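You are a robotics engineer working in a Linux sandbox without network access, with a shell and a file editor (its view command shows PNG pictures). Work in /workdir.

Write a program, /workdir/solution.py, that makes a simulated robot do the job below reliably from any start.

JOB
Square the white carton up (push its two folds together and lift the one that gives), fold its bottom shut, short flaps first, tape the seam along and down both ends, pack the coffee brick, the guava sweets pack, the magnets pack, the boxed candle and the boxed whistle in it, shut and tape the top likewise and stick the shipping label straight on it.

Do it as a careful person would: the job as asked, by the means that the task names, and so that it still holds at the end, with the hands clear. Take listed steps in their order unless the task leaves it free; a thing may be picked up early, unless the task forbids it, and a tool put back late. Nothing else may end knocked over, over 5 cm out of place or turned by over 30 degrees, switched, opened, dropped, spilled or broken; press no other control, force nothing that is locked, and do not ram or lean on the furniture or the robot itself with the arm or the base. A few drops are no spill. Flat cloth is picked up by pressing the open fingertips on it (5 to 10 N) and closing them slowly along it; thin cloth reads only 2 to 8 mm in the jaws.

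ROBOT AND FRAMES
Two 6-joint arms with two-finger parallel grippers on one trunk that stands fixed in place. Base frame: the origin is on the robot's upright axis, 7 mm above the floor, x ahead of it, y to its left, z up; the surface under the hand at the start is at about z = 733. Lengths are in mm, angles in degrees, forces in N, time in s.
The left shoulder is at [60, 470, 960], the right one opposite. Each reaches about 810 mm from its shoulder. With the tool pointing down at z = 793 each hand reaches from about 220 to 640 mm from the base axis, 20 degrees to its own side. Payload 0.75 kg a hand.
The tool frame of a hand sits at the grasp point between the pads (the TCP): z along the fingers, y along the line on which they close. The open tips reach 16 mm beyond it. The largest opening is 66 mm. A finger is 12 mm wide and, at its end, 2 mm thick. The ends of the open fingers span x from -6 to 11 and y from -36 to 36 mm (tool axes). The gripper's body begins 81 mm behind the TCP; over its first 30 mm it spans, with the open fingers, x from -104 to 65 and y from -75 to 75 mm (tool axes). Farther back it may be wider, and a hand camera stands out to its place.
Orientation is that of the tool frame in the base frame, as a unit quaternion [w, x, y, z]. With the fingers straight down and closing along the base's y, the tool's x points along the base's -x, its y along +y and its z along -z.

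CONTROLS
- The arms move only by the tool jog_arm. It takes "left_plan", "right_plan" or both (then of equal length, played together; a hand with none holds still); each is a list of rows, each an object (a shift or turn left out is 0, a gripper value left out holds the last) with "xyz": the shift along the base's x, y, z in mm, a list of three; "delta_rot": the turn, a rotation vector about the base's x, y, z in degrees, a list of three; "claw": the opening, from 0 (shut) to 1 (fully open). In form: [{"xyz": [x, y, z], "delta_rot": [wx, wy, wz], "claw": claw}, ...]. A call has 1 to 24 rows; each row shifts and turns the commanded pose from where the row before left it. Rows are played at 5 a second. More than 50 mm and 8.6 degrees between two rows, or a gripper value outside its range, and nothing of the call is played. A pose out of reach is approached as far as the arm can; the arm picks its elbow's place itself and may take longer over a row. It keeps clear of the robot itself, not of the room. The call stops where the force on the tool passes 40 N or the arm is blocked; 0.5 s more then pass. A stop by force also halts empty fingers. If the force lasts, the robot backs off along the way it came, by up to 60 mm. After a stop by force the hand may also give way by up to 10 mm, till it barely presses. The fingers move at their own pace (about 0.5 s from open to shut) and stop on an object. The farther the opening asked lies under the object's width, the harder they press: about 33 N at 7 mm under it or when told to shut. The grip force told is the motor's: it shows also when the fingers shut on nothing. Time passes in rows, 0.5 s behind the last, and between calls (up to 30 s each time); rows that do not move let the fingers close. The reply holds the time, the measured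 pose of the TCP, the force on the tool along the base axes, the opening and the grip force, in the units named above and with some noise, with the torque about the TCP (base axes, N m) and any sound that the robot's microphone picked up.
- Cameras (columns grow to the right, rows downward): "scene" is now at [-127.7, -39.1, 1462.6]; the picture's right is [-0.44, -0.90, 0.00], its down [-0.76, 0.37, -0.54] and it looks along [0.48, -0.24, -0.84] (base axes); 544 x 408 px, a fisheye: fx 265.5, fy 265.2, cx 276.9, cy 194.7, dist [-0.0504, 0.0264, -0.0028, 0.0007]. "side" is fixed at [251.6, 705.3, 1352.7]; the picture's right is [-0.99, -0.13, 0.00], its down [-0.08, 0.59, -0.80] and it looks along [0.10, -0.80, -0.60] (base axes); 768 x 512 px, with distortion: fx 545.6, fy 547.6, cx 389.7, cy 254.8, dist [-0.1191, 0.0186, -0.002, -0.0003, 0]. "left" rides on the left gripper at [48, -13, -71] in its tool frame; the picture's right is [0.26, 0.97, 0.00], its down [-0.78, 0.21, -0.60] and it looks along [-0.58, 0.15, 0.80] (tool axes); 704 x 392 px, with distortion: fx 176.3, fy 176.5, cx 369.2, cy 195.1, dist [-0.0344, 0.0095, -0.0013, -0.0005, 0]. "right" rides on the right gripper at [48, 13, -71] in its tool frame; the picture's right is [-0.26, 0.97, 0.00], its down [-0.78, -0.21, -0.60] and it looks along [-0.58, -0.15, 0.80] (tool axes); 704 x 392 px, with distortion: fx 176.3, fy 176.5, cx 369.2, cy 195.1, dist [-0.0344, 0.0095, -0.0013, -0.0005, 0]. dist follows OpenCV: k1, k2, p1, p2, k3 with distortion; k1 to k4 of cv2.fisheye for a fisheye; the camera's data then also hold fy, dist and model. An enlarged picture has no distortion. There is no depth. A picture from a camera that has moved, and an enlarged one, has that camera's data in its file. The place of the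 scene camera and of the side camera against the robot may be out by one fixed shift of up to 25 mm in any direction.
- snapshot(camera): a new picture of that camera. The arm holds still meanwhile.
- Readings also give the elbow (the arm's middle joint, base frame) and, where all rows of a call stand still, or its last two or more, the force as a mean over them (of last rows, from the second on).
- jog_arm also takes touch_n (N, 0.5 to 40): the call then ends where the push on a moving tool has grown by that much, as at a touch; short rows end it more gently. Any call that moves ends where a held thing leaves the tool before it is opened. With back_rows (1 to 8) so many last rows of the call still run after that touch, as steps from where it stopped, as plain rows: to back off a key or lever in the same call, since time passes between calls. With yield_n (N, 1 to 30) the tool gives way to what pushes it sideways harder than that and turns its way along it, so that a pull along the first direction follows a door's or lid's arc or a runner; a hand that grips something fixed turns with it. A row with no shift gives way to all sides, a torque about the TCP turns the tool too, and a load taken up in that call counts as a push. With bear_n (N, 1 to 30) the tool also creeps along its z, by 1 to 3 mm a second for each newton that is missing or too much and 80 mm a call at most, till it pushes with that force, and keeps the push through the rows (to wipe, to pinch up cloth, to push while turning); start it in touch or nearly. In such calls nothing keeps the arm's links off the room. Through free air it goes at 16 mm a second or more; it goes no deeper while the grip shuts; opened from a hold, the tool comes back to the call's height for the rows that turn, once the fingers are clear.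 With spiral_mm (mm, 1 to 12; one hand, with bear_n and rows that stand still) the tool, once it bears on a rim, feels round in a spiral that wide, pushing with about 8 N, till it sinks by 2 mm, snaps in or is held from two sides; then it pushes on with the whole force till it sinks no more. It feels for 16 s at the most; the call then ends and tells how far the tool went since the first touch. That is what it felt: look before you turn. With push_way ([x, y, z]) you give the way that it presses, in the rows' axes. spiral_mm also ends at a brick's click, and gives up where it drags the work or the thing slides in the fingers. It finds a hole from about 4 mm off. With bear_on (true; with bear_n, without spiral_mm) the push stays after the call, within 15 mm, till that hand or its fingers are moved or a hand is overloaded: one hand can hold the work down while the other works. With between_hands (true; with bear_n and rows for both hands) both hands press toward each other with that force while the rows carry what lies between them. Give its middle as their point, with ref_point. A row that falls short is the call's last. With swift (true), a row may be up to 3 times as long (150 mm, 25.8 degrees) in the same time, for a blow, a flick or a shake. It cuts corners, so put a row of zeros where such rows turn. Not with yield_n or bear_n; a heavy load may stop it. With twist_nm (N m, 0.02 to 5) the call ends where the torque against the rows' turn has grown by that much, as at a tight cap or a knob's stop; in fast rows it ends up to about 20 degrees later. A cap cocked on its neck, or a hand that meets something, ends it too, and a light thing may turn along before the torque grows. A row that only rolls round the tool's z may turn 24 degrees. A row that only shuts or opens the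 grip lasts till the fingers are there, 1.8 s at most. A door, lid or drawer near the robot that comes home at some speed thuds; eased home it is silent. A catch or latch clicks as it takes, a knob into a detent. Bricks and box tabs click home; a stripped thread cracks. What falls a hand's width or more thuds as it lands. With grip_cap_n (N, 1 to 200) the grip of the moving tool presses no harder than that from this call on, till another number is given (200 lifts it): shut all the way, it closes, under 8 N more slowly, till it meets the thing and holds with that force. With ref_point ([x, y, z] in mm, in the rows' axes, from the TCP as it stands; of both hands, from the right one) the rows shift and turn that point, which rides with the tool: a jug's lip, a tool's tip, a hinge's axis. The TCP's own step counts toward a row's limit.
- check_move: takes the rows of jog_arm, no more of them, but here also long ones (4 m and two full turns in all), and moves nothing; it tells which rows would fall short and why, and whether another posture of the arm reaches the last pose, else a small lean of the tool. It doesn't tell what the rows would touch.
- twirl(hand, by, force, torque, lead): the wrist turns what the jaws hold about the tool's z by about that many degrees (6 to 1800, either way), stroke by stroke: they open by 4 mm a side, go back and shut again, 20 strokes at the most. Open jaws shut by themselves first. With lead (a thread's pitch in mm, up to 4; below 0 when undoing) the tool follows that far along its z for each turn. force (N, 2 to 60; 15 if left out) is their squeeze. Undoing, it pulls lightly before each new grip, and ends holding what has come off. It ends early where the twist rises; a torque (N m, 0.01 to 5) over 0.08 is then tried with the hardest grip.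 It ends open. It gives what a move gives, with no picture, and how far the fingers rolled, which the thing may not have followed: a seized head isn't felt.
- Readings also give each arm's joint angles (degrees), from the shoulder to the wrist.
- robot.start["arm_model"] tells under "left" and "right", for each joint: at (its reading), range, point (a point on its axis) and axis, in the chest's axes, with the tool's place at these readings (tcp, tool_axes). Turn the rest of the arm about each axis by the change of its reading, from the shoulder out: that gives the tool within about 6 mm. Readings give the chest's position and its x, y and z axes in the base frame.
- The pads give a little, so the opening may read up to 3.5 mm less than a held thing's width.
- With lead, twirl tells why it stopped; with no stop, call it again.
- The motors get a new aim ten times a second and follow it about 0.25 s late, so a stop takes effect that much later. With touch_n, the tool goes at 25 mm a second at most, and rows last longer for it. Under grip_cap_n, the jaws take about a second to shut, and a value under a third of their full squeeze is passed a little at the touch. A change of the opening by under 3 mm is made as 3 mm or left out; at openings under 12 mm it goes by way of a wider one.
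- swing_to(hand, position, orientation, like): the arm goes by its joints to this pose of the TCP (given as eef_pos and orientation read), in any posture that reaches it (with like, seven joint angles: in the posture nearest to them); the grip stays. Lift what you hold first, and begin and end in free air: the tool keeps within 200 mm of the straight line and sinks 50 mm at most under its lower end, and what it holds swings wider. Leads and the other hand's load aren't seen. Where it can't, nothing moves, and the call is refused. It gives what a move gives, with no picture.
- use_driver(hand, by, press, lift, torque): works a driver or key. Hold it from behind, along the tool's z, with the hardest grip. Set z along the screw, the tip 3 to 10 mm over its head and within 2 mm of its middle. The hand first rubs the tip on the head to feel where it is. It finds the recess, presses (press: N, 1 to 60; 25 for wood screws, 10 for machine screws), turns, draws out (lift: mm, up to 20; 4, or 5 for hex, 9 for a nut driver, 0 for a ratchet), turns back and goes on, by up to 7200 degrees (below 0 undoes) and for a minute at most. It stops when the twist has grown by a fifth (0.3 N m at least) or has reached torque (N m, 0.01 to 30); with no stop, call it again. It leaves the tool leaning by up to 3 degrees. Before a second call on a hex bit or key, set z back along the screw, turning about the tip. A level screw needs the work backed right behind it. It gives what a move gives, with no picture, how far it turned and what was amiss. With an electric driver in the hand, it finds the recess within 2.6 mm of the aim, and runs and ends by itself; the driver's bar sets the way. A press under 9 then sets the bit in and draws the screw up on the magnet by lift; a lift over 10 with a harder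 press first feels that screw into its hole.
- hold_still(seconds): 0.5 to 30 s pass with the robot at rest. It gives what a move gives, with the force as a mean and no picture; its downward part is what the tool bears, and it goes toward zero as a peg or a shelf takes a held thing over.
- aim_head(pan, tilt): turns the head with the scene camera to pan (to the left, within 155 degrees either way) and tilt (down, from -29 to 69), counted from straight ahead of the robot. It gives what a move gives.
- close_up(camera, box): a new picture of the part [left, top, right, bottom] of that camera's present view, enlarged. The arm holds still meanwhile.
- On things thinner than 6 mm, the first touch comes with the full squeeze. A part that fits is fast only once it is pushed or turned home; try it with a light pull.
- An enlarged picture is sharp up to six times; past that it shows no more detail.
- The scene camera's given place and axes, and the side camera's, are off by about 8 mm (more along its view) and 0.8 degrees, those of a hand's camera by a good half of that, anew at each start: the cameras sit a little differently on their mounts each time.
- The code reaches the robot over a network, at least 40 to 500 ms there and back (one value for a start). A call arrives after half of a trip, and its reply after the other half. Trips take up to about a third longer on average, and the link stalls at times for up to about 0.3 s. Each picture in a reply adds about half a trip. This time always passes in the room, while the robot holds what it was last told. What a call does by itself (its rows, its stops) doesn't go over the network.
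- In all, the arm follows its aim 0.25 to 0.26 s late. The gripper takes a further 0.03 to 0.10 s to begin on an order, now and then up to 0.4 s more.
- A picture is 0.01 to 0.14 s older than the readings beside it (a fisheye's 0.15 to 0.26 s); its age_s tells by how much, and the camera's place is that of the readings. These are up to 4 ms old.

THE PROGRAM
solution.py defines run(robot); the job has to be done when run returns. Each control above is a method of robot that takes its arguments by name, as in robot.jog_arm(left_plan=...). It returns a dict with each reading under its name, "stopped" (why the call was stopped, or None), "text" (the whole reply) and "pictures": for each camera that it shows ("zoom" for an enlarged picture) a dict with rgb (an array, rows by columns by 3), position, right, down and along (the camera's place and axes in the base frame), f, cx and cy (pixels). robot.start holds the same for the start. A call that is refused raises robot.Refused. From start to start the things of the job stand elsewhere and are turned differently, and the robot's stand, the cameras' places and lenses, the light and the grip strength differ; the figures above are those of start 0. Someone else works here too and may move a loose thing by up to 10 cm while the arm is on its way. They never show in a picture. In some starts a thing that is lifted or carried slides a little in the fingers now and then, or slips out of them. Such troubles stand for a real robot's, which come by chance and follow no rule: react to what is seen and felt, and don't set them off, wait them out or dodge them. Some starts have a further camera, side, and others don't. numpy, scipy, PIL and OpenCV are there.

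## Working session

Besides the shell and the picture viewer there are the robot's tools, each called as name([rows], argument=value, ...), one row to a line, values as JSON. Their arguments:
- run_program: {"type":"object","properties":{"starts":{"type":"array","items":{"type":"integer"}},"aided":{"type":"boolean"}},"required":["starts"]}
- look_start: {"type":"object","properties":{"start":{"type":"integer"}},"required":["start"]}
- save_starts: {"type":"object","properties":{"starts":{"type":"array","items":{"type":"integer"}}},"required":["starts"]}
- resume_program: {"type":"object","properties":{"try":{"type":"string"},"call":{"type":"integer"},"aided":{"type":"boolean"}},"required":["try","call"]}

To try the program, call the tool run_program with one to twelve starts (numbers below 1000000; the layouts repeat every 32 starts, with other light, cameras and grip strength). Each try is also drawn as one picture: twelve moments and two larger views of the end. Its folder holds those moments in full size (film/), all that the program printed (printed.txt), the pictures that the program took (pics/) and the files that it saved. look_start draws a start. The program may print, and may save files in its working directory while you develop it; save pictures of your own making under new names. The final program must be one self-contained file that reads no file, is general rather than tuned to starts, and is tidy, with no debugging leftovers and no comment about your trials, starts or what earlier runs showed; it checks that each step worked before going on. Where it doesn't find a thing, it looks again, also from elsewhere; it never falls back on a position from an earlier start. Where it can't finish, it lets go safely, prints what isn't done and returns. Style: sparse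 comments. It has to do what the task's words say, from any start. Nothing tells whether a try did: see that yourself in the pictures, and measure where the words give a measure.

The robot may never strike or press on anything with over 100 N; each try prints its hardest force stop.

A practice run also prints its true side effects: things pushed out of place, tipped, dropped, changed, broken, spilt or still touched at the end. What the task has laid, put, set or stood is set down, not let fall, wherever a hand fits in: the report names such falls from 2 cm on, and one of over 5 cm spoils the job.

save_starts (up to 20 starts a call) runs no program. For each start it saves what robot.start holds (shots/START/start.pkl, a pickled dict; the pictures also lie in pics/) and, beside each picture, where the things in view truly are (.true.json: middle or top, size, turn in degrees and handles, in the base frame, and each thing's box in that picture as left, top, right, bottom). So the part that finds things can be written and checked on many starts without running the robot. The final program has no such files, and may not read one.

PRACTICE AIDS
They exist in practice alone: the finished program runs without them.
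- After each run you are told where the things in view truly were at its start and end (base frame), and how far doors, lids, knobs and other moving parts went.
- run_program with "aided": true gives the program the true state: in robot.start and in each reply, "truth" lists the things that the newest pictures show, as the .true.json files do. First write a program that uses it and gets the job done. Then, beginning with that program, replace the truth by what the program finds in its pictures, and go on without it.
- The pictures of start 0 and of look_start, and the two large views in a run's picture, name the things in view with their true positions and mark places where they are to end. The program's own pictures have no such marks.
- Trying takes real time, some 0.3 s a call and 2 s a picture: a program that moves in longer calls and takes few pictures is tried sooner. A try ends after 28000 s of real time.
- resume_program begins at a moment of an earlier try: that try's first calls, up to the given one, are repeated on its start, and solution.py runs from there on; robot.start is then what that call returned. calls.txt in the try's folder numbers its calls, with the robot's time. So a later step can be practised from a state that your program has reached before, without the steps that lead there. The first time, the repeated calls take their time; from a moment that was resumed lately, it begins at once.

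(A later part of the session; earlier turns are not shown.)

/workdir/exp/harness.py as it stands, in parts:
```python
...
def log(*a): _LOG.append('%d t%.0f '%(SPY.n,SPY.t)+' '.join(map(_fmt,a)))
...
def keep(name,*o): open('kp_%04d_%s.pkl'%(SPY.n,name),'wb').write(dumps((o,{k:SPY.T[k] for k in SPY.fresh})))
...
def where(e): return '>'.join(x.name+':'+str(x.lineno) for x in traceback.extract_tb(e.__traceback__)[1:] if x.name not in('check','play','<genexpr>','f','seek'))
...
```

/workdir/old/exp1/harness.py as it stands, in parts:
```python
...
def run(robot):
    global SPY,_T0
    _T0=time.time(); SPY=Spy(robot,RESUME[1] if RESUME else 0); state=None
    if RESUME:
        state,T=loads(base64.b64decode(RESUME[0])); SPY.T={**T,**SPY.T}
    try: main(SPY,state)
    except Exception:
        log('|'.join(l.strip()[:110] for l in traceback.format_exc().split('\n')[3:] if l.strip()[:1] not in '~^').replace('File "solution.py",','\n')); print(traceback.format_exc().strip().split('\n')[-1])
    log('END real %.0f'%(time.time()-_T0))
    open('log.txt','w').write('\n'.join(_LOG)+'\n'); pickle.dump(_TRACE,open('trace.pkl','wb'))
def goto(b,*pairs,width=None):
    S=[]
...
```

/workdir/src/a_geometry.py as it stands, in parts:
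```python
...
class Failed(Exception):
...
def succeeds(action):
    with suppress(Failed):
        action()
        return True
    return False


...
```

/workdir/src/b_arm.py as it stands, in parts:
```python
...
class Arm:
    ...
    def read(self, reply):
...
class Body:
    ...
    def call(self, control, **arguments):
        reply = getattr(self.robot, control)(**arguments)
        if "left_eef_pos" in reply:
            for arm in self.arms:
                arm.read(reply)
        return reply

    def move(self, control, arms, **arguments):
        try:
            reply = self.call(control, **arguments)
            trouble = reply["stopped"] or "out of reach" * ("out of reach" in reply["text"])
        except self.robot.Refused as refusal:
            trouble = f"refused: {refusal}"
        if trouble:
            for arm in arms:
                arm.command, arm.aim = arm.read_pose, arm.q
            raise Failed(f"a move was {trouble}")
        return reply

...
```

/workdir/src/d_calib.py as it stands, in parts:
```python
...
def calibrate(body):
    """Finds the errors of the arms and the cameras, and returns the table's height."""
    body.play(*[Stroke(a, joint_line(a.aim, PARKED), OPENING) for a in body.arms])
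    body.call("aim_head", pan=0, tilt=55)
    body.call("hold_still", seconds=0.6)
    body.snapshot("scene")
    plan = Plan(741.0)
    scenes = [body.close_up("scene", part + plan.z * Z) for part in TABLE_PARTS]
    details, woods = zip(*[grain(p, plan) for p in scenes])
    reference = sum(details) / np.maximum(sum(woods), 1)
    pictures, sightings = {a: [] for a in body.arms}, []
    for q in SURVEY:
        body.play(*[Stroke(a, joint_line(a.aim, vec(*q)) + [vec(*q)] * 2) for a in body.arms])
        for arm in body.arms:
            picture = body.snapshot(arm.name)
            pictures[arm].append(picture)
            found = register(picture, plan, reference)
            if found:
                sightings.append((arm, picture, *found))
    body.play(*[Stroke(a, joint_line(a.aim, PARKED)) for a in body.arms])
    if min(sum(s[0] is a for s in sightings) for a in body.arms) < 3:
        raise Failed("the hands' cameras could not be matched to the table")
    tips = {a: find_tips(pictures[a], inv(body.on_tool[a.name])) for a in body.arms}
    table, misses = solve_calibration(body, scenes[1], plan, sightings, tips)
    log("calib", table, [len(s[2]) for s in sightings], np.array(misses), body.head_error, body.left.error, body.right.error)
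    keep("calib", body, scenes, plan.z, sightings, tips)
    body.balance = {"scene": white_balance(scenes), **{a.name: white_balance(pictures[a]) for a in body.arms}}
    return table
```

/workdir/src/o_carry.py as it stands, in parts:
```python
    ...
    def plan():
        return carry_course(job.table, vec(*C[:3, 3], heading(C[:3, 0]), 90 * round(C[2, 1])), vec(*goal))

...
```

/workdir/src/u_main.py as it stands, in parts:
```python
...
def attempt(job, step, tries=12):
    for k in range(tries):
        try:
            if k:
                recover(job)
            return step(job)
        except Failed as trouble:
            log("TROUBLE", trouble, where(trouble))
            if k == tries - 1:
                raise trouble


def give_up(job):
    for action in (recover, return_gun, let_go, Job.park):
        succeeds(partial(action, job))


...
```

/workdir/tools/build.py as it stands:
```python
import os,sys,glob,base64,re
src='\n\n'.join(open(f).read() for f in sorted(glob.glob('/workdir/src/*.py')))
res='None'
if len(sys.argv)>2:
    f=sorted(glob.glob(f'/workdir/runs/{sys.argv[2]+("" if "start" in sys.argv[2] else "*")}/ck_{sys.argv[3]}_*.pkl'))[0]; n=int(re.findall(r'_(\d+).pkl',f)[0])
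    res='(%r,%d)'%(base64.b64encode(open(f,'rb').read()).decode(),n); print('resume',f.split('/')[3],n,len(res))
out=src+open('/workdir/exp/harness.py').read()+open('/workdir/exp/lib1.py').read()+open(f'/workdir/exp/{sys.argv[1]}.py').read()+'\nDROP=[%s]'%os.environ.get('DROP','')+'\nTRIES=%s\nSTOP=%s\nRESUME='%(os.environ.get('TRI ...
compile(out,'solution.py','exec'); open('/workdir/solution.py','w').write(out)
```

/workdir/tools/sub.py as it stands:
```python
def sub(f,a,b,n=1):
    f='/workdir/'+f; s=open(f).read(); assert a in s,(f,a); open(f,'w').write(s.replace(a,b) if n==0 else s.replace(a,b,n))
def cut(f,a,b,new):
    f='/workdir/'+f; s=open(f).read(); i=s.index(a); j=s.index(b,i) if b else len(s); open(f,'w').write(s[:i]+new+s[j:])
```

```bash
cd /workdir && cat > /tmp/e.py <<'E'
exec(open('/workdir/tools/sub.py').read())
f='src/b_arm.py'
sub(f,'''        reply = getattr(self.robot, control)(**arguments)
        if''','''        try:
            reply = getattr(self.robot, control)(**arguments)
        except self.robot.Refused as refusal:
            raise Failed(f"refused: {refusal}") from refusal
        if''')
sub(f,'''        except self.robot.Refused as refusal:
            trouble = f"refused: {refusal}"''','''        except Failed as refusal:
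            trouble = str(refusal)''')
f='src/d_calib.py'
sub(f,'''    keep("calib", body, scenes, plan.z, sightings, tips)
''','''    keep("calib", body, scenes, plan.z, sightings, tips)
    if np.median(misses) > 4:
        raise Failed("the hands' pictures do not fit the arms' readings")
''')
f='src/u_main.py'
sub(f,'''        except Failed as trouble:
            log("TROUBLE", trouble, where(trouble))
            if k == tries - 1:
                raise trouble
''','''        except Exception:
            trace_trouble()
            if k == tries - 1:
                raise
''')
sub(f,'''        succeeds(partial(action, job))
''','''        with suppress(Exception):
            action(job)
''')
sub(f,'''    except Failed as trouble:
        if job:''','''    except Exception as trouble:
        if job:''')
E
python3 /tmp/e.py; cat exp/harness.py | cut -c1-220; grep -n "TROUBLE\|where" tools/*.py exp/*.py | cut -c1-200
```

```text
# ================= development harness
import pickle, io, base64, zlib, time, traceback, json
np.set_printoptions(precision=1,suppress=True,linewidth=220)
_LOG=[]; _PICS=[]; _TRACE=[]
def ii(v): return '('+' '.join('%d'%round(x) for x in v)+')'
def _fmt(a):
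    if isinstance(a,(float,np.floating)): return '%.2f'%a
    return str(a)
def log(*a): _LOG.append('%d t%.0f '%(SPY.n,SPY.t)+' '.join(map(_fmt,a)))
def gauged(t,G):
    t=dict(t)
    for k in('centre','pivot','handles'):
        if k in t: t[k]=apply(G,t[k]).round(1).tolist()
    if 'yaw' in t: t['yaw']=round(float(t['yaw']+heading(G[:3,0])),1)
    return t
def gauge(job):
    A=np.array([job.things[n][0][:3,3] for n in THINGS]+[job.label[:3,3],apply(job.gun,29*Z)]); B=np.array([SPY.T[n]['centre'] for n in [*THINGS,'shipping label','red tape gun']])
    a,b=A-A.mean(0),B-B.mean(0); M=rz(atan2(np.cross(b,a)[:,2].sum(),(a*b)[:,:2].sum())); G=pose(A.mean(0)-M@B.mean(0),M)
    SPY.T={k:gauged(t,G) for k,t in SPY.T.items()}; SPY.T['gauge']={'T':G}; log('gauge',G[:3,3],heading(M[:,0]),'worst',np.abs(apply(G,B)-A).max())
class Spy:
    def __init__(s,robot,n=0):
        s._r=robot; s.start=robot.start; s.Refused=robot.Refused; s.n=n; s.T={'right wall':{'now':2}}; s.fresh=set(); s.t=robot.start.get('time_s',0); s.note(robot.start)
    def note(s,r):
        if r.get('truth'): s.fresh={t['name'].replace('white carton ','') for t in r['truth']}
        for t in r.get('truth') or []: s.T[t['name'].replace('white carton ','')]=gauged(t,s.T.get('gauge',{}).get('T',np.eye(4)))
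    def __getattr__(s,k):
        if k.startswith('__'): raise AttributeError(k)
        def f(**kw):
            r=getattr(s._r,k)(**kw); s.n+=1; s.note(r); s.t=r.get('time_s',s.t); s.last=r
            _TRACE.append((s.n,k,{a:b for a,b in r.items() if a not in('pictures','text')},kw))
            if k not in('snapshot','close_up'):
                x=[l for l in r['text'].split('\n') if not l.startswith(('left_','right_','chest','head','time','left joints','right joints','stops so far'))]
                if x: log('TEXT',x)
            return r
        return f
class _P(pickle.Pickler):
    def persistent_id(s,o):
        if isinstance(o,Spy): return '@spy'
        if isinstance(o,(type,type(ii))) and globals().get(o.__name__) is o and o.__module__==__name__: return o.__name__
class _U(pickle.Unpickler):
    def persistent_load(s,n): return SPY if n=='@spy' else globals()[n]
def dumps(o):
    f=io.BytesIO(); _P(f).dump(o); return zlib.compress(f.getvalue(),3)
def loads(b): return _U(io.BytesIO(zlib.decompress(b))).load()
def checkpoint(name,state):
    SPY.hold_still(seconds=.5); slim(state[0]); state[1].overview=[]
    open('ck_%s_%d.pkl'%(name,SPY.n),'wb').write(dumps((state,SPY.T))); log('CHECKPOINT',name,'real %.0f'%(time.time()-_T0))
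def keep(name,*o): open('kp_%04d_%s.pkl'%(SPY.n,name),'wb').write(dumps((o,{k:SPY.T[k] for k in SPY.fresh})))
def shot(b,name,cam='side',at=None,size=300):
    if cam=='side':
        if at is None: rgb=SPY.snapshot(camera='side')['pictures']['side']['rgb']
        else:
            v=b.views['side']; uv=np.clip(v.project(box_corners([size*.6]*3)+at),0,[768,512])
            rgb=SPY.close_up(camera='side',box=[int(x) for x in np.r_[uv.min(0),uv.max(0)]])['pictures']['zoom']['rgb']
    else: rgb=(b.snapshot(cam) if at is None else b.close_up(cam,box_corners([size*.6]*3)+at)).rgb
    cv2.imwrite('v_%04d_%s.jpg'%(SPY.n,name),np.array(rgb,np.uint8)[...,::-1])
def angles():
    n=['right wall']+[a+' '+b+' flap' for b in('bottom','top') for a in('left','right','front','back')]
    v=['%d'%round(SPY.T[k]['now'])+('' if k in SPY.fresh else '?') if k in SPY.T else '-' for k in n]
    c=SPY.T.get('white carton',{})
    v[0]=next(('%.0f'%(SPY.T[k]['now'] if k!='back wall' else 180-SPY.T[k]['now']) for k in('right wall','left wall','back wall') if k in SPY.fresh),v[0])
    return 'W%s B[%s] T[%s] at %s y%s t%s%s'%(v[0],' '.join(v[1:5]),' '.join(v[5:]),c.get('centre'),c.get('yaw'),c.get('tilt'),'' if 'white carton' in SPY.fresh else '?')
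def run(robot):
    global SPY,_T0
    _T0=time.time(); SPY=Spy(robot,RESUME[1] if RESUME else 0); state=None
    if RESUME:
        state,T=loads(base64.b64decode(RESUME[0])); SPY.T={**T,**SPY.T}
    try: main(SPY,state)
    except Exception as e: log('GAVE UP',repr(e)[:150],where(e)); print(repr(e)[:80])
    log('END real %.0f'%(time.time()-_T0))
    open('log.txt','w').write('\n'.join(_LOG)+'\n'); pickle.dump(_TRACE,open('trace.pkl','wb'))
def where(e): return '>'.join(x.name+':'+str(x.lineno) for x in traceback.extract_tb(e.__traceback__)[1:] if x.name not in('check','play','<genexpr>','f','seek'))
def err(a): return offset(a.target,a.pose)
def slim(b):
    for v in b.views.values(): v.rgb=np.zeros_like(v.rgb); v.data=dict(v.data,rgb=v.rgb)
def tframe():
    """carton frame from truth: x=left, y=back, z=top"""
    T={k:SPY.T[k] for k in (SPY.fresh if sum('wall' in k or 'flap' in k for k in SPY.fresh)>3 else SPY.T)}; A,B=[],[]
    w=next((T[k]['now'] if k!='back wall' else 180-T[k]['now'] for k in('right wall','left wall','back wall') if k in T),SPY.T['right wall']['now'])
    mid={'left':vec(122,0,0),'right':vec(-122,0,0),'back':vec(-85*cos(w),1.7+85*sin(w),0),'front':vec(85*cos(w),-1.7-85*sin(w),0)}
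    for n,m in mid.items():
        k=n+' wall' if n!='front' else 'white carton'; h=46.6 if n in('left','right') else 50.6
        if 'centre' in T.get(k,()): A.append(m); B.append(T[k]['centre'])
        for e,s in(('top',1),('bottom',-1)):
            if f'{n} {e} flap' in T: A.append(m+s*h*Z); B.append(T[f'{n} {e} flap']['pivot'])
    A,B=np.array(A),np.array(B); Rm=Rotation.align_vectors(B-B.mean(0),A-A.mean(0))[0].as_matrix()
    return pose(B.mean(0)-Rm@A.mean(0),Rm)
def report(b,t):
    C=tframe(); log(t,angles().split(' at')[0],ii(C[:3,3]),'h%.0f z%s'%(heading(C[:3,0]),ii(np.degrees(np.arcsin(C[2,:3])))),'e',ii(err(b.left)[:3]),ii(err(b.right)[:3]),'F',ii(b.left.force),ii(b.right.force))
def kframe():
    C=tframe(); h=heading(C[:3,0]); return pose(C[:3,3],rz(135+wrap(h-135,180)))
def worst(arm,joints,B,w):
    if not B: return ''
    g=np.stack([gaps(*arm_spheres(arm,joints,w),[x]) for x in B],1); i=np.unravel_index(g.argmin(),g.shape)
    return 'gap %.0f at %d/%d box%s sph%d'%(g.min(),i[0],len(joints),ii(B[i[1]][1]),i[2]) if g.min()<10 else ''
tools/cerr.py:10:        if on and 'TROUBLE' in l: out.append('!')
tools/snap.py:8:        if 'aim (142' in l or 'TROUBLE' in l: on=False
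exp/harness.py:71:    except Exception as e: log('GAVE UP',repr(e)[:150],where(e)); print(repr(e)[:80])
exp/harness.py:74:def where(e): return '>'.join(x.name+':'+str(x.lineno) for x in traceback.extract_tb(e.__traceback__)[1:] if x.name not in('check','play','<genexpr>','f','seek'))
exp/lib1.py:79:    P=apply(job.lid,np.stack([-np.clip(s,-124,124)+0*u,u+0*s,-e+0*u],-1)); im=np.where((s<-124)[:,None],pictures[1].sample(P),np.where((s>124)[:,None],pictures[2].sample(P),pictures[0].
```

```bash
cd /workdir && grep -n "trace_" tools/dryall.py | cut -c1-200; cat > /tmp/e.py <<'E'
exec(open('/workdir/tools/sub.py').read())
sub('src/u_main.py','            trace_trouble()\n','            log("TROUBLE", *last_trouble())\n')
E
python3 /tmp/e.py; cat >> exp/harness.py <<'E'
def last_trouble():
    import sys; e=sys.exc_info()[1]; return (e if isinstance(e,Failed) else 'BUG '+repr(e)),where(e)
E
cat tools/dryall.py | cut -c1-240; time (timeout 550 python3 tools/dryall.py 4 12 20 23 | tail -20 | cut -c1-220)
```

```text
import os; os.environ['OMP_NUM_THREADS']=os.environ['OPENBLAS_NUM_THREADS']='1'
exec(open('/workdir/tools/load.py').read()); exec(open('/workdir/tools/fake.py').read())
J=pickle.load(open('/workdir/shots/jobs.pkl','rb')); V='-v' in sys.argv
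def mk(s):
    global SPY
    SPY=Fake(); SPY.T={}; _LOG.clear(); b=Body(type('R',(),{'start':start(s%32)}))
    for a in b.arms: a.aim=PARKED
    b.call('x'); job=Job(b,0); vars(job).update(pickle.loads(pickle.dumps(J[s%32])))
    if s>31:
        r=np.random.default_rng(s); d=ST.get(s%1024,0*Z)+r.normal(size=3)*[3,3,0]; M=pose(d,rz(r.normal()*.4))
        job.table+=d[2]; job.top=(M@job.top[0],job.top[1]); job.leaflet=[(M@T,z) for T,z in job.leaflet]; job.things={n:(M@T,z) for n,(T,z) in job.things.items()}
        for k in 'carton gun gun_home label'.split(): setattr(job,k,M@getattr(job,k))
        for a in b.arms: a.error=r.normal(size=6)*[.9,.3,.5,2.5,1.4,2.3]
        b.call('x')
        for n in r.choice(list(job.things),int(os.environ.get('MOVE',0))):
            for _ in range(20):
                T,z=job.things[n]; T=nudged(T,np.r_[rz(r.uniform(0,360))@X*r.uniform(40,100),0,0,r.normal()*10])
                if distance_between((T,z),job.room(n)[2:]+[patch(job,place_of(job.carton),420,274)])>8 and job.inland(apply(T,box_corners(z))).min()>10 and T[0,3]>235 and min(norm((T[:3,3]-a.shoulder)[:2]) for a in b.arms)<720: job.things[n
    choose_places(job); return job
ST=pickle.load(open('/workdir/shots/stands.pkl','rb')); ST[78]=vec(-41,-59,0)
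def one(s):
    job=mk(s); t0=time.time(); out=''
    for name,f in list(zip('survey room square stand fold1 tape1 flip pack fold2 tape2 label tidy'.split(),STEPS.values()))[1:int(os.environ.get('STOP',99))]:
        n=len(_LOG); t1=time.time()
        try: f(job)
        except Exception as e:
            fr=[x for x in traceback.extract_tb(e.__traceback__)[1:] if not isinstance(e,Failed) or x.filename[13:14]>'m']; out+=f' FAIL {name}: {e!r} '+'>'.join(f'{x.name}:{x.lineno}' for x in fr[-3:]); break
        finally:
            low=[float(re.search(r'\) (-?[\d.]+) \(',l)[1]) for l in _LOG[n:] if 'easiest' in l]; k=sum('aside' in l for l in _LOG[n:])
            if low and min(low)<-2: out+=' %s%.0f'%(name,min(low))
            if any('plan drag' in l for l in _LOG[n:]): out+=' drag'
            if os.environ.get('SHOW'): out+=''.join(' '+l.split(os.environ['SHOW'])[1].strip() for l in _LOG[n:] if os.environ['SHOW'] in l)
            if k and V: out+=f' {name}+{k}'
            if time.time()-t1>15: out+=' %s %.0fs'%(name,time.time()-t1)
    return f'{s}: {SPY.n}c'+out+''.join(l[l.index(' ['):] for l in _LOG if 'plan left' in l and '[]' not in l)+V*('\n'+str(job.places)+'\n'+'\n'.join(l for l in _LOG if 'easiest' in l or 'plan' in l))
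import re,multiprocessing
if __name__=='__main__':
    with multiprocessing.Pool(2) as P:
        for r in P.imap(one,[int(a) for a in sys.argv[1:] if a!='-v'] or range(32)): print(r,end='; ',flush=True)
4: 446c; 12: 527c stand-3; 20: 453c drag; 23: 452c drag; 
real	0m39.478s
user	0m56.709s
sys	0m0.796s
```

```bash
cd /workdir && TRIES=7 python3 tools/build.py full
```

```text
(no output)
```

run_program(starts=[130,132,139,140,141,142,143,144,145,147,149,150], aided=true)

```text
start 130: the program ran to its end; ended at 1479 s after 683 calls; force stops 0; side effects: none; picture: runs/121_start130/film.png
truly, at the start (base frame, mm): white carton middle [453.0, -2.0, 750.0], turned -112.0 degrees; coffee brick middle [497.0, 361.0, 766.0], turned -21.0 degrees; white carton inside top [412.0, 15.0, 837.0], turned -112.0 degrees; guava sweets pack middle [556.0, 197.0, 763.0], turned -33.0 degrees; magnets pack middle [701.0, 251.0, 760.0], turned 147.0 degrees; boxed candle middle [618.0, -65.0, 767.0], turned -140.0 degrees; boxed whistle middle [673.0, 162.0, 765.0], turned -53.0 degrees; shipping label middle [642.0, -284.0, 824.0], turned -108.0 degrees; white carton back bottom flap middle [303.0, -125.0, 760.0], turned to 0.0 degrees (shut 90.0, open 0.0); white carton back wall middle [390.0, -160.0, 760.0], turned to 178.0 degrees (shut 90.0, open 0.0); white carton front bottom flap middle [366.0, 33.0, 750.0], turned to 0.0 degrees (shut 90.0, open 0.0); white carton left bottom flap middle [383.0, 64.0, 757.0], turned to 0.0 degrees (shut 90.0, open 0.0); white carton left wall middle [466.0, 31.0, 757.0], turned to 2.0 degrees (shut 90.0, open 0.0); white carton back top flap middle [478.0, -194.0, 760.0], turned to 0.0 degrees (shut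 90.0, open 0.0); white carton front top flap middle [540.0, -37.0, 750.0], turned to 0.0 degrees (shut 90.0, open 0.0); white carton left top flap middle [550.0, -3.0, 757.0], turned to 0.0 degrees (shut 90.0, open 0.0)
truly, at the end (base frame, mm): white carton middle [487.0, -23.0, 801.0], turned -71.0 degrees; coffee brick middle [420.0, 11.0, 773.0], turned -71.0 degrees; white carton inside top [405.0, -52.0, 756.0], turned -71.0 degrees; guava sweets pack middle [458.0, -94.0, 770.0], turned 109.0 degrees; magnets pack middle [419.0, 8.0, 803.0], turned -71.0 degrees; boxed candle middle [353.0, -13.0, 774.0], turned -72.0 degrees; boxed whistle middle [387.0, -105.0, 772.0], turned -64.0 degrees; shipping label middle [370.0, -67.0, 853.0], turned 19.0 degrees; red tape gun middle [503.0, -464.0, 777.0], turned 10.0 degrees
truly, parts that move: white carton back bottom flap turns from 90 (shut) to 0 (open) degrees: 0 at the start, -1.1 to 90.3 on the way, 90 at the end; white carton back wall turns from 90 (shut) to 0 (open) degrees: 178 at the start, 83.6 to 178 on the way, 91.5 at the end; white carton front bottom flap turns from 90 (shut) to 0 (open) degrees: 0 at the start, -2.3 to 90.3 on the way, 90 at the end; white carton left bottom flap turns from 90 (shut) to 0 (open) degrees: 0 at the start, 0 to 94.6 on the way, 89.7 at the end; white carton left wall turns from 90 (shut) to 0 (open) degrees: 2 at the start, 2 to 96.4 on the way, 88.5 at the end; white carton back top flap turns from 90 (shut) to 0 (open) degrees: 0 at the start, -0.6 to 90.3 on the way, 90.2 at the end; white carton front top flap turns from 90 (shut) to 0 (open) degrees: 0 at the start, -1.3 to 90.3 on the way, 90.1 at the end; white carton left top flap turns from 90 (shut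) to 0 (open) degrees: 0 at the start, 0 to 90.3 on the way, 89.9 at the end

start 132: the program ran to its end; ended at 1163 s after 601 calls; force stops 0; side effects: none; picture: runs/121_start132/film.png
truly, at the start (base frame, mm): white carton middle [412.0, 122.0, 732.0], turned -87.0 degrees; coffee brick middle [292.0, 342.0, 748.0], turned -87.0 degrees; white carton inside top [368.0, 120.0, 819.0], turned -87.0 degrees; guava sweets pack middle [397.0, 394.0, 745.0], turned 153.0 degrees; magnets pack middle [502.0, 347.0, 742.0], turned 97.0 degrees; boxed candle middle [602.0, 362.0, 749.0], turned 78.0 degrees; boxed whistle middle [617.0, 106.0, 747.0], turned 170.0 degrees; shipping label middle [637.0, -93.0, 805.0], turned -87.0 degrees; white carton back bottom flap middle [326.0, -52.0, 742.0], turned to 0.0 degrees (shut 90.0, open 0.0); white carton front bottom flap middle [319.0, 118.0, 732.0], turned to 0.0 degrees (shut 90.0, open 0.0); white carton back wall middle [420.0, -48.0, 742.0], turned to 178.0 degrees (shut 90.0, open 0.0); white carton left bottom flap middle [321.0, 153.0, 739.0], turned to 0.0 degrees (shut 90.0, open 0.0); white carton left wall middle [411.0, 157.0, 739.0], turned to 2.0 degrees (shut 90.0, open 0.0); white carton back top flap middle [514.0, -43.0, 742.0], turned to 0.0 degrees (shut 90.0, open 0.0); white carton front top flap middle [506.0, 126.0, 732.0], turned to 0.0 degrees (shut 90.0, open 0.0); white carton left top flap middle [501.0, 161.0, 739.0], turned to 0.0 degrees (shut 90.0, open 0.0)
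truly, at the end (base frame, mm): white carton middle [419.0, 79.0, 783.0], turned -68.0 degrees; coffee brick middle [354.0, 113.0, 755.0], turned -64.0 degrees; white carton inside top [339.0, 47.0, 738.0], turned -68.0 degrees; guava sweets pack middle [393.0, 8.0, 752.0], turned -69.0 degrees; magnets pack middle [351.0, 109.0, 785.0], turned 112.0 degrees; boxed candle middle [284.0, 85.0, 756.0], turned -72.0 degrees; boxed whistle middle [319.0, -1.0, 754.0], turned 117.0 degrees; shipping label middle [306.0, 30.0, 835.0], turned 22.0 degrees; red tape gun middle [468.0, -302.0, 759.0], turned 13.0 degrees
truly, parts that move: white carton back bottom flap turns from 90 (shut) to 0 (open) degrees: 0 at the start, -0.4 to 90.3 on the way, 90 at the end; white carton front bottom flap turns from 90 (shut) to 0 (open) degrees: 0 at the start, -2.2 to 90.3 on the way, 90 at the end; white carton back wall turns from 90 (shut) to 0 (open) degrees: 178 at the start, 84.8 to 178 on the way, 91.8 at the end; white carton left bottom flap turns from 90 (shut) to 0 (open) degrees: 0 at the start, 0 to 94.2 on the way, 89.7 at the end; white carton left wall turns from 90 (shut) to 0 (open) degrees: 2 at the start, 2 to 95.2 on the way, 88.2 at the end; white carton back top flap turns from 90 (shut) to 0 (open) degrees: 0 at the start, -0.7 to 90.3 on the way, 90.3 at the end; white carton front top flap turns from 90 (shut) to 0 (open) degrees: 0 at the start, -1 to 90.3 on the way, 90.2 at the end; white carton left top flap turns from 90 (shut) to 0 (open) degrees: 0 at the start, -1 to 94.2 on the way, 90 at the end

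start 139: the program ran to its end; ended at 1358 s after 752 calls; force stops 1, the hardest at 40 N; side effects: none; picture: runs/121_start139/film.png
truly, at the start (base frame, mm): white carton middle [361.0, -50.0, 739.0], turned -87.0 degrees; coffee brick middle [264.0, 232.0, 755.0], turned 108.0 degrees; white carton inside top [317.0, -52.0, 825.0], turned -87.0 degrees; guava sweets pack middle [381.0, 145.0, 752.0], turned -125.0 degrees; magnets pack middle [593.0, -33.0, 749.0], turned 29.0 degrees; boxed candle middle [530.0, 261.0, 756.0], turned -11.0 degrees; boxed whistle middle [581.0, -148.0, 754.0], turned -122.0 degrees; shipping label middle [586.0, -265.0, 812.0], turned -87.0 degrees; white carton back wall middle [369.0, -220.0, 748.0], turned to 178.0 degrees (shut 90.0, open 0.0); white carton left wall middle [360.0, -15.0, 746.0], turned to 2.0 degrees (shut 90.0, open 0.0); white carton back bottom flap middle [275.0, -224.0, 748.0], turned to 0.0 degrees (shut 90.0, open 0.0); white carton left top flap middle [449.0, -11.0, 746.0], turned to 0.0 degrees (shut 90.0, open 0.0); white carton back top flap middle [463.0, -215.0, 748.0], turned to 0.0 degrees (shut 90.0, open 0.0); white carton left bottom flap middle [270.0, -19.0, 746.0], turned to 0.0 degrees (shut 90.0, open 0.0); white carton front top flap middle [455.0, -46.0, 739.0], turned to 0.0 degrees (shut 90.0, open 0.0); white carton front bottom flap middle [267.0, -54.0, 739.0], turned to 0.0 degrees (shut 90.0, open 0.0)
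truly, at the end (base frame, mm): white carton middle [428.0, -52.0, 789.0], turned -72.0 degrees; coffee brick middle [361.0, -15.0, 762.0], turned -72.0 degrees; white carton inside top [346.0, -79.0, 745.0], turned -72.0 degrees; guava sweets pack middle [396.0, -119.0, 759.0], turned -72.0 degrees; magnets pack middle [363.0, -17.0, 792.0], turned 108.0 degrees; boxed candle middle [295.0, -40.0, 763.0], turned -72.0 degrees; boxed whistle middle [325.0, -130.0, 761.0], turned 109.0 degrees; shipping label middle [309.0, -95.0, 842.0], turned 18.0 degrees; red tape gun middle [416.0, -480.0, 766.0], turned 13.0 degrees; white carton right top flap middle [369.0, -157.0, 836.0], turned to 90.0 degrees (shut 90.0, open 0.0); white carton right wall middle [384.0, -198.0, 789.0], turned to 87.7 degrees (shut 90.0, open 0.0)
truly, parts that move: white carton back wall turns from 90 (shut) to 0 (open) degrees: 178 at the start, 86.1 to 178 on the way, 92.3 at the end; white carton left wall turns from 90 (shut) to 0 (open) degrees: 2 at the start, 2 to 93.9 on the way, 87.7 at the end; white carton back bottom flap turns from 90 (shut) to 0 (open) degrees: 0 at the start, -1.4 to 90.3 on the way, 90 at the end; white carton left top flap turns from 90 (shut) to 0 (open) degrees: 0 at the start, -1.4 to 95.2 on the way, 89.9 at the end; white carton back top flap turns from 90 (shut) to 0 (open) degrees: 0 at the start, -0.7 to 90.3 on the way, 90.2 at the end; white carton left bottom flap turns from 90 (shut) to 0 (open) degrees: 0 at the start, 0 to 94.2 on the way, 89.7 at the end; white carton front top flap turns from 90 (shut) to 0 (open) degrees: 0 at the start, -1.2 to 90.3 on the way, 90.1 at the end; white carton front bottom flap turns from 90 (shut) to 0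 (open) degrees: 0 at the start, -2.8 to 90.3 on the way, 90 at the end

start 140: the program ran to its end; ended at 1452 s after 779 calls; force stops 1, the hardest at 41 N; side effects: none; picture: runs/121_start140/film.png
truly, at the start (base frame, mm): white carton middle [340.0, -211.0, 742.0], turned -110.0 degrees; coffee brick middle [266.0, 66.0, 758.0], turned -103.0 degrees; white carton inside top [298.0, -196.0, 829.0], turned -110.0 degrees; guava sweets pack middle [370.0, 64.0, 755.0], turned 152.0 degrees; magnets pack middle [504.0, 181.0, 752.0], turned -166.0 degrees; boxed candle middle [518.0, 39.0, 759.0], turned 136.0 degrees; boxed whistle middle [536.0, -272.0, 757.0], turned -9.0 degrees; shipping label middle [441.0, -425.0, 815.0], turned -114.0 degrees; white carton left bottom flap middle [268.0, -147.0, 749.0], turned to 0.0 degrees (shut 90.0, open 0.0); white carton left wall middle [352.0, -178.0, 749.0], turned to 2.0 degrees (shut 90.0, open 0.0); white carton front bottom flap middle [252.0, -179.0, 742.0], turned to 0.0 degrees (shut 90.0, open 0.0); label feeder middle [465.0, -435.0, 778.0], turned -114.0 degrees; white carton left top flap middle [437.0, -209.0, 749.0], turned to 0.0 degrees (shut 90.0, open 0.0); white carton back top flap middle [371.0, -403.0, 752.0], turned to 0.0 degrees (shut 90.0, open 0.0); white carton front top flap middle [429.0, -243.0, 742.0], turned to 0.0 degrees (shut 90.0, open 0.0); white carton back wall middle [282.0, -371.0, 752.0], turned to 178.0 degrees (shut 90.0, open 0.0)
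truly, at the end (base frame, mm): white carton middle [437.0, -48.0, 793.0], turned -71.0 degrees; coffee brick middle [373.0, -14.0, 765.0], turned 110.0 degrees; white carton inside top [355.0, -76.0, 748.0], turned -71.0 degrees; guava sweets pack middle [405.0, -119.0, 762.0], turned -72.0 degrees; magnets pack middle [372.0, -15.0, 795.0], turned -70.0 degrees; boxed candle middle [304.0, -37.0, 766.0], turned 108.0 degrees; boxed whistle middle [334.0, -129.0, 764.0], turned 108.0 degrees; shipping label middle [320.0, -93.0, 845.0], turned 19.0 degrees; red tape gun middle [304.0, -644.0, 769.0], turned 11.0 degrees; label feeder middle [464.0, -436.0, 778.0], turned -113.0 degrees; white carton right top flap middle [380.0, -153.0, 839.0], turned to 89.9 degrees (shut 90.0, open 0.0); white carton right wall middle [395.0, -194.0, 793.0], turned to 88.0 degrees (shut 90.0, open 0.0)
truly, parts that move: white carton left bottom flap turns from 90 (shut) to 0 (open) degrees: 0 at the start, 0 to 92.6 on the way, 89.7 at the end; white carton left wall turns from 90 (shut) to 0 (open) degrees: 2 at the start, 2 to 97.7 on the way, 88 at the end; white carton front bottom flap turns from 90 (shut) to 0 (open) degrees: 0 at the start, -2.3 to 90.3 on the way, 90 at the end; white carton left top flap turns from 90 (shut) to 0 (open) degrees: 0 at the start, -0.1 to 94.6 on the way, 89.9 at the end; white carton back top flap turns from 90 (shut) to 0 (open) degrees: 0 at the start, 0 to 90.3 on the way, 90.2 at the end; white carton front top flap turns from 90 (shut) to 0 (open) degrees: 0 at the start, -1.9 to 90.3 on the way, 90.2 at the end; white carton back wall turns from 90 (shut) to 0 (open) degrees: 178 at the start, 82.3 to 178 on the way, 92 at the end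; white carton back bottom flap turns from 90 (shut) to 0 (open) degrees: 0 at the start, -1 to 90.3 on the way, 90 at the end

start 141: the program ran to its end; ended at 1751 s after 889 calls; force stops 3, the hardest at 46 N; side effects: none; picture: runs/121_start141/film.png
truly, at the start (base frame, mm): white carton middle [338.0, 54.0, 740.0], turned -94.0 degrees; coffee brick middle [377.0, 244.0, 756.0], turned -154.0 degrees; white carton inside top [294.0, 57.0, 827.0], turned -94.0 degrees; guava sweets pack middle [367.0, 372.0, 753.0], turned -53.0 degrees; magnets pack middle [590.0, 253.0, 750.0], turned -165.0 degrees; boxed candle middle [551.0, 155.0, 757.0], turned 152.0 degrees; boxed whistle middle [566.0, 63.0, 755.0], turned -109.0 degrees; shipping label middle [537.0, -185.0, 813.0], turned -94.0 degrees; white carton back wall middle [327.0, -115.0, 750.0], turned to 178.0 degrees (shut 90.0, open 0.0); white carton back bottom flap middle [233.0, -109.0, 750.0], turned to 0.0 degrees (shut 90.0, open 0.0); white carton front bottom flap middle [245.0, 61.0, 740.0], turned to 0.0 degrees (shut 90.0, open 0.0); white carton back top flap middle [420.0, -122.0, 750.0], turned to 0.0 degrees (shut 90.0, open 0.0); white carton left wall middle [341.0, 89.0, 747.0], turned to 2.0 degrees (shut 90.0, open 0.0); white carton left bottom flap middle [251.0, 95.0, 747.0], turned to 0.0 degrees (shut 90.0, open 0.0); white carton left top flap middle [431.0, 83.0, 747.0], turned to 0.0 degrees (shut 90.0, open 0.0); white carton front top flap middle [432.0, 48.0, 740.0], turned to 0.0 degrees (shut 90.0, open 0.0)
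truly, at the end (base frame, mm): white carton middle [408.0, 42.0, 791.0], turned -72.0 degrees; coffee brick middle [345.0, 82.0, 763.0], turned 110.0 degrees; white carton inside top [326.0, 15.0, 746.0], turned -72.0 degrees; guava sweets pack middle [387.0, -20.0, 760.0], turned -70.0 degrees; magnets pack middle [342.0, 80.0, 793.0], turned -69.0 degrees; boxed candle middle [274.0, 55.0, 764.0], turned 109.0 degrees; boxed whistle middle [315.0, -34.0, 762.0], turned -62.0 degrees; shipping label middle [292.0, 0.0, 843.0], turned 18.0 degrees; red tape gun middle [349.0, -378.0, 767.0], turned 6.0 degrees
truly, parts that move: white carton back wall turns from 90 (shut) to 0 (open) degrees: 178 at the start, 82.3 to 178 on the way, 91.2 at the end; white carton back bottom flap turns from 90 (shut) to 0 (open) degrees: 0 at the start, -1 to 90.3 on the way, 90 at the end; white carton front bottom flap turns from 90 (shut) to 0 (open) degrees: 0 at the start, -2 to 90.3 on the way, 90 at the end; white carton back top flap turns from 90 (shut) to 0 (open) degrees: 0 at the start, -0.1 to 90.3 on the way, 90.2 at the end; white carton left wall turns from 90 (shut) to 0 (open) degrees: 2 at the start, 2 to 97.7 on the way, 88.8 at the end; white carton left bottom flap turns from 90 (shut) to 0 (open) degrees: 0 at the start, 0 to 93.4 on the way, 89.7 at the end; white carton left top flap turns from 90 (shut) to 0 (open) degrees: 0 at the start, 0 to 93.3 on the way, 89.9 at the end; white carton front top flap turns from 90 (shut) to 0 (open) degrees: 0 at the start, -1 to 90.3 on the way, 90.2 at the end

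start 142: the program ran to its end; ended at 1556 s after 705 calls; force stops 0; side effects: none; picture: runs/121_start142/film.png
truly, at the start (base frame, mm): white carton middle [355.0, -77.0, 747.0], turned -71.0 degrees; coffee brick middle [288.0, 119.0, 763.0], turned -52.0 degrees; white carton inside top [312.0, -91.0, 834.0], turned -71.0 degrees; guava sweets pack middle [642.0, 125.0, 760.0], turned -77.0 degrees; magnets pack middle [502.0, 127.0, 757.0], turned -2.0 degrees; boxed candle middle [611.0, -129.0, 764.0], turned 23.0 degrees; boxed whistle middle [548.0, 39.0, 762.0], turned -99.0 degrees; shipping label middle [739.0, -249.0, 820.0], turned -99.0 degrees; white carton back wall middle [409.0, -238.0, 757.0], turned to 178.0 degrees (shut 90.0, open 0.0); white carton back bottom flap middle [320.0, -268.0, 757.0], turned to 0.0 degrees (shut 90.0, open 0.0); white carton back top flap middle [498.0, -208.0, 757.0], turned to 0.0 degrees (shut 90.0, open 0.0); white carton front bottom flap middle [266.0, -107.0, 747.0], turned to 0.0 degrees (shut 90.0, open 0.0); white carton left wall middle [343.0, -44.0, 754.0], turned to 2.0 degrees (shut 90.0, open 0.0); white carton front top flap middle [444.0, -47.0, 747.0], turned to 0.0 degrees (shut 90.0, open 0.0); white carton left bottom flap middle [258.0, -72.0, 754.0], turned to 0.0 degrees (shut 90.0, open 0.0); white carton left top flap middle [429.0, -15.0, 754.0], turned to 0.0 degrees (shut 90.0, open 0.0)
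truly, at the end (base frame, mm): white carton middle [459.0, -61.0, 798.0], turned -77.0 degrees; coffee brick middle [404.0, -15.0, 770.0], turned -72.0 degrees; white carton inside top [375.0, -80.0, 753.0], turned -77.0 degrees; guava sweets pack middle [429.0, -129.0, 767.0], turned -76.0 degrees; magnets pack middle [414.0, -12.0, 800.0], turned -68.0 degrees; boxed candle middle [343.0, -45.0, 771.0], turned 127.0 degrees; boxed whistle middle [341.0, -135.0, 769.0], turned -69.0 degrees; shipping label middle [339.0, -94.0, 850.0], turned 13.0 degrees; red tape gun middle [557.0, -528.0, 774.0], turned 20.0 degrees; white carton right top flap middle [392.0, -160.0, 844.0], turned to 89.9 degrees (shut 90.0, open 0.0); white carton right wall middle [403.0, -202.0, 798.0], turned to 88.0 degrees (shut 90.0, open 0.0)
truly, parts that move: white carton back wall turns from 90 (shut) to 0 (open) degrees: 178 at the start, 82.3 to 178 on the way, 92 at the end; white carton back bottom flap turns from 90 (shut) to 0 (open) degrees: 0 at the start, -1.1 to 90.3 on the way, 90 at the end; white carton back top flap turns from 90 (shut) to 0 (open) degrees: 0 at the start, -0.2 to 90.3 on the way, 90.2 at the end; white carton front bottom flap turns from 90 (shut) to 0 (open) degrees: 0 at the start, -1.8 to 90.3 on the way, 90 at the end; white carton left wall turns from 90 (shut) to 0 (open) degrees: 2 at the start, 2 to 97.7 on the way, 88 at the end; white carton front top flap turns from 90 (shut) to 0 (open) degrees: 0 at the start, -2.9 to 90.3 on the way, 90.2 at the end; white carton left bottom flap turns from 90 (shut) to 0 (open) degrees: 0 at the start, 0 to 94.2 on the way, 89.7 at the end; white carton left top flap turns from 90 (shut) to 0 (open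) degrees: 0 at the start, 0 to 94.6 on the way, 89.9 at the end

start 143: the program ran to its end; ended at 1428 s after 705 calls; force stops 0; side effects: none; picture: runs/121_start143/film.png
truly, at the start (base frame, mm): white carton middle [365.0, -4.0, 735.0], turned -88.0 degrees; coffee brick middle [278.0, 235.0, 752.0], turned -88.0 degrees; white carton inside top [320.0, -6.0, 822.0], turned -88.0 degrees; guava sweets pack middle [497.0, 278.0, 749.0], turned -152.0 degrees; magnets pack middle [368.0, 197.0, 746.0], turned 140.0 degrees; boxed candle middle [555.0, 166.0, 753.0], turned -136.0 degrees; boxed whistle middle [571.0, -3.0, 751.0], turned 55.0 degrees; shipping label middle [630.0, -228.0, 809.0], turned -113.0 degrees; white carton left wall middle [363.0, 31.0, 742.0], turned to 2.0 degrees (shut 90.0, open 0.0); white carton left top flap middle [453.0, 35.0, 742.0], turned to 0.0 degrees (shut 90.0, open 0.0); white carton left bottom flap middle [273.0, 27.0, 742.0], turned to 0.0 degrees (shut 90.0, open 0.0); white carton front top flap middle [458.0, 0.0, 735.0], turned to 0.0 degrees (shut 90.0, open 0.0); white carton front bottom flap middle [271.0, -8.0, 735.0], turned to 0.0 degrees (shut 90.0, open 0.0); leaflet middle [747.0, 150.0, 866.0], turned -88.0 degrees; red tape gun middle [521.0, -459.0, 763.0], turned 18.0 degrees; white carton back wall middle [372.0, -174.0, 745.0], turned to 178.0 degrees (shut 90.0, open 0.0)
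truly, at the end (base frame, mm): white carton middle [432.0, 36.0, 786.0], turned -72.0 degrees; coffee brick middle [368.0, 71.0, 759.0], turned 109.0 degrees; white carton inside top [350.0, 10.0, 741.0], turned -72.0 degrees; guava sweets pack middle [401.0, -38.0, 756.0], turned -74.0 degrees; magnets pack middle [366.0, 71.0, 789.0], turned 107.0 degrees; boxed candle middle [298.0, 50.0, 760.0], turned -73.0 degrees; shipping label middle [313.0, -5.0, 839.0], turned 18.0 degrees; red tape gun middle [516.0, -459.0, 763.0], turned 23.0 degrees
truly, parts that move: white carton left wall turns from 90 (shut) to 0 (open) degrees: 2 at the start, 2 to 93 on the way, 87.7 at the end; white carton left top flap turns from 90 (shut) to 0 (open) degrees: 0 at the start, 0 to 93.6 on the way, 89.9 at the end; white carton left bottom flap turns from 90 (shut) to 0 (open) degrees: 0 at the start, 0 to 95.8 on the way, 89.7 at the end; white carton front top flap turns from 90 (shut) to 0 (open) degrees: 0 at the start, -1.2 to 90.3 on the way, 90.1 at the end; white carton front bottom flap turns from 90 (shut) to 0 (open) degrees: 0 at the start, -2.7 to 90.3 on the way, 90 at the end; white carton back wall turns from 90 (shut) to 0 (open) degrees: 178 at the start, 87 to 178 on the way, 92.3 at the end; white carton right wall turns from 90 (shut) to 0 (open) degrees: 2 at the start, 2 to 87.9 on the way, 87.7 at the end; white carton right top flap turns from 90 (shut) to 0 (open) degrees: -0 at the start, -3.3 to 123.7 on the way, 90 at the end

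start 144: the program ran to its end; ended at 1827 s after 827 calls; force stops 0; side effects: none; picture: runs/121_start144/film.png
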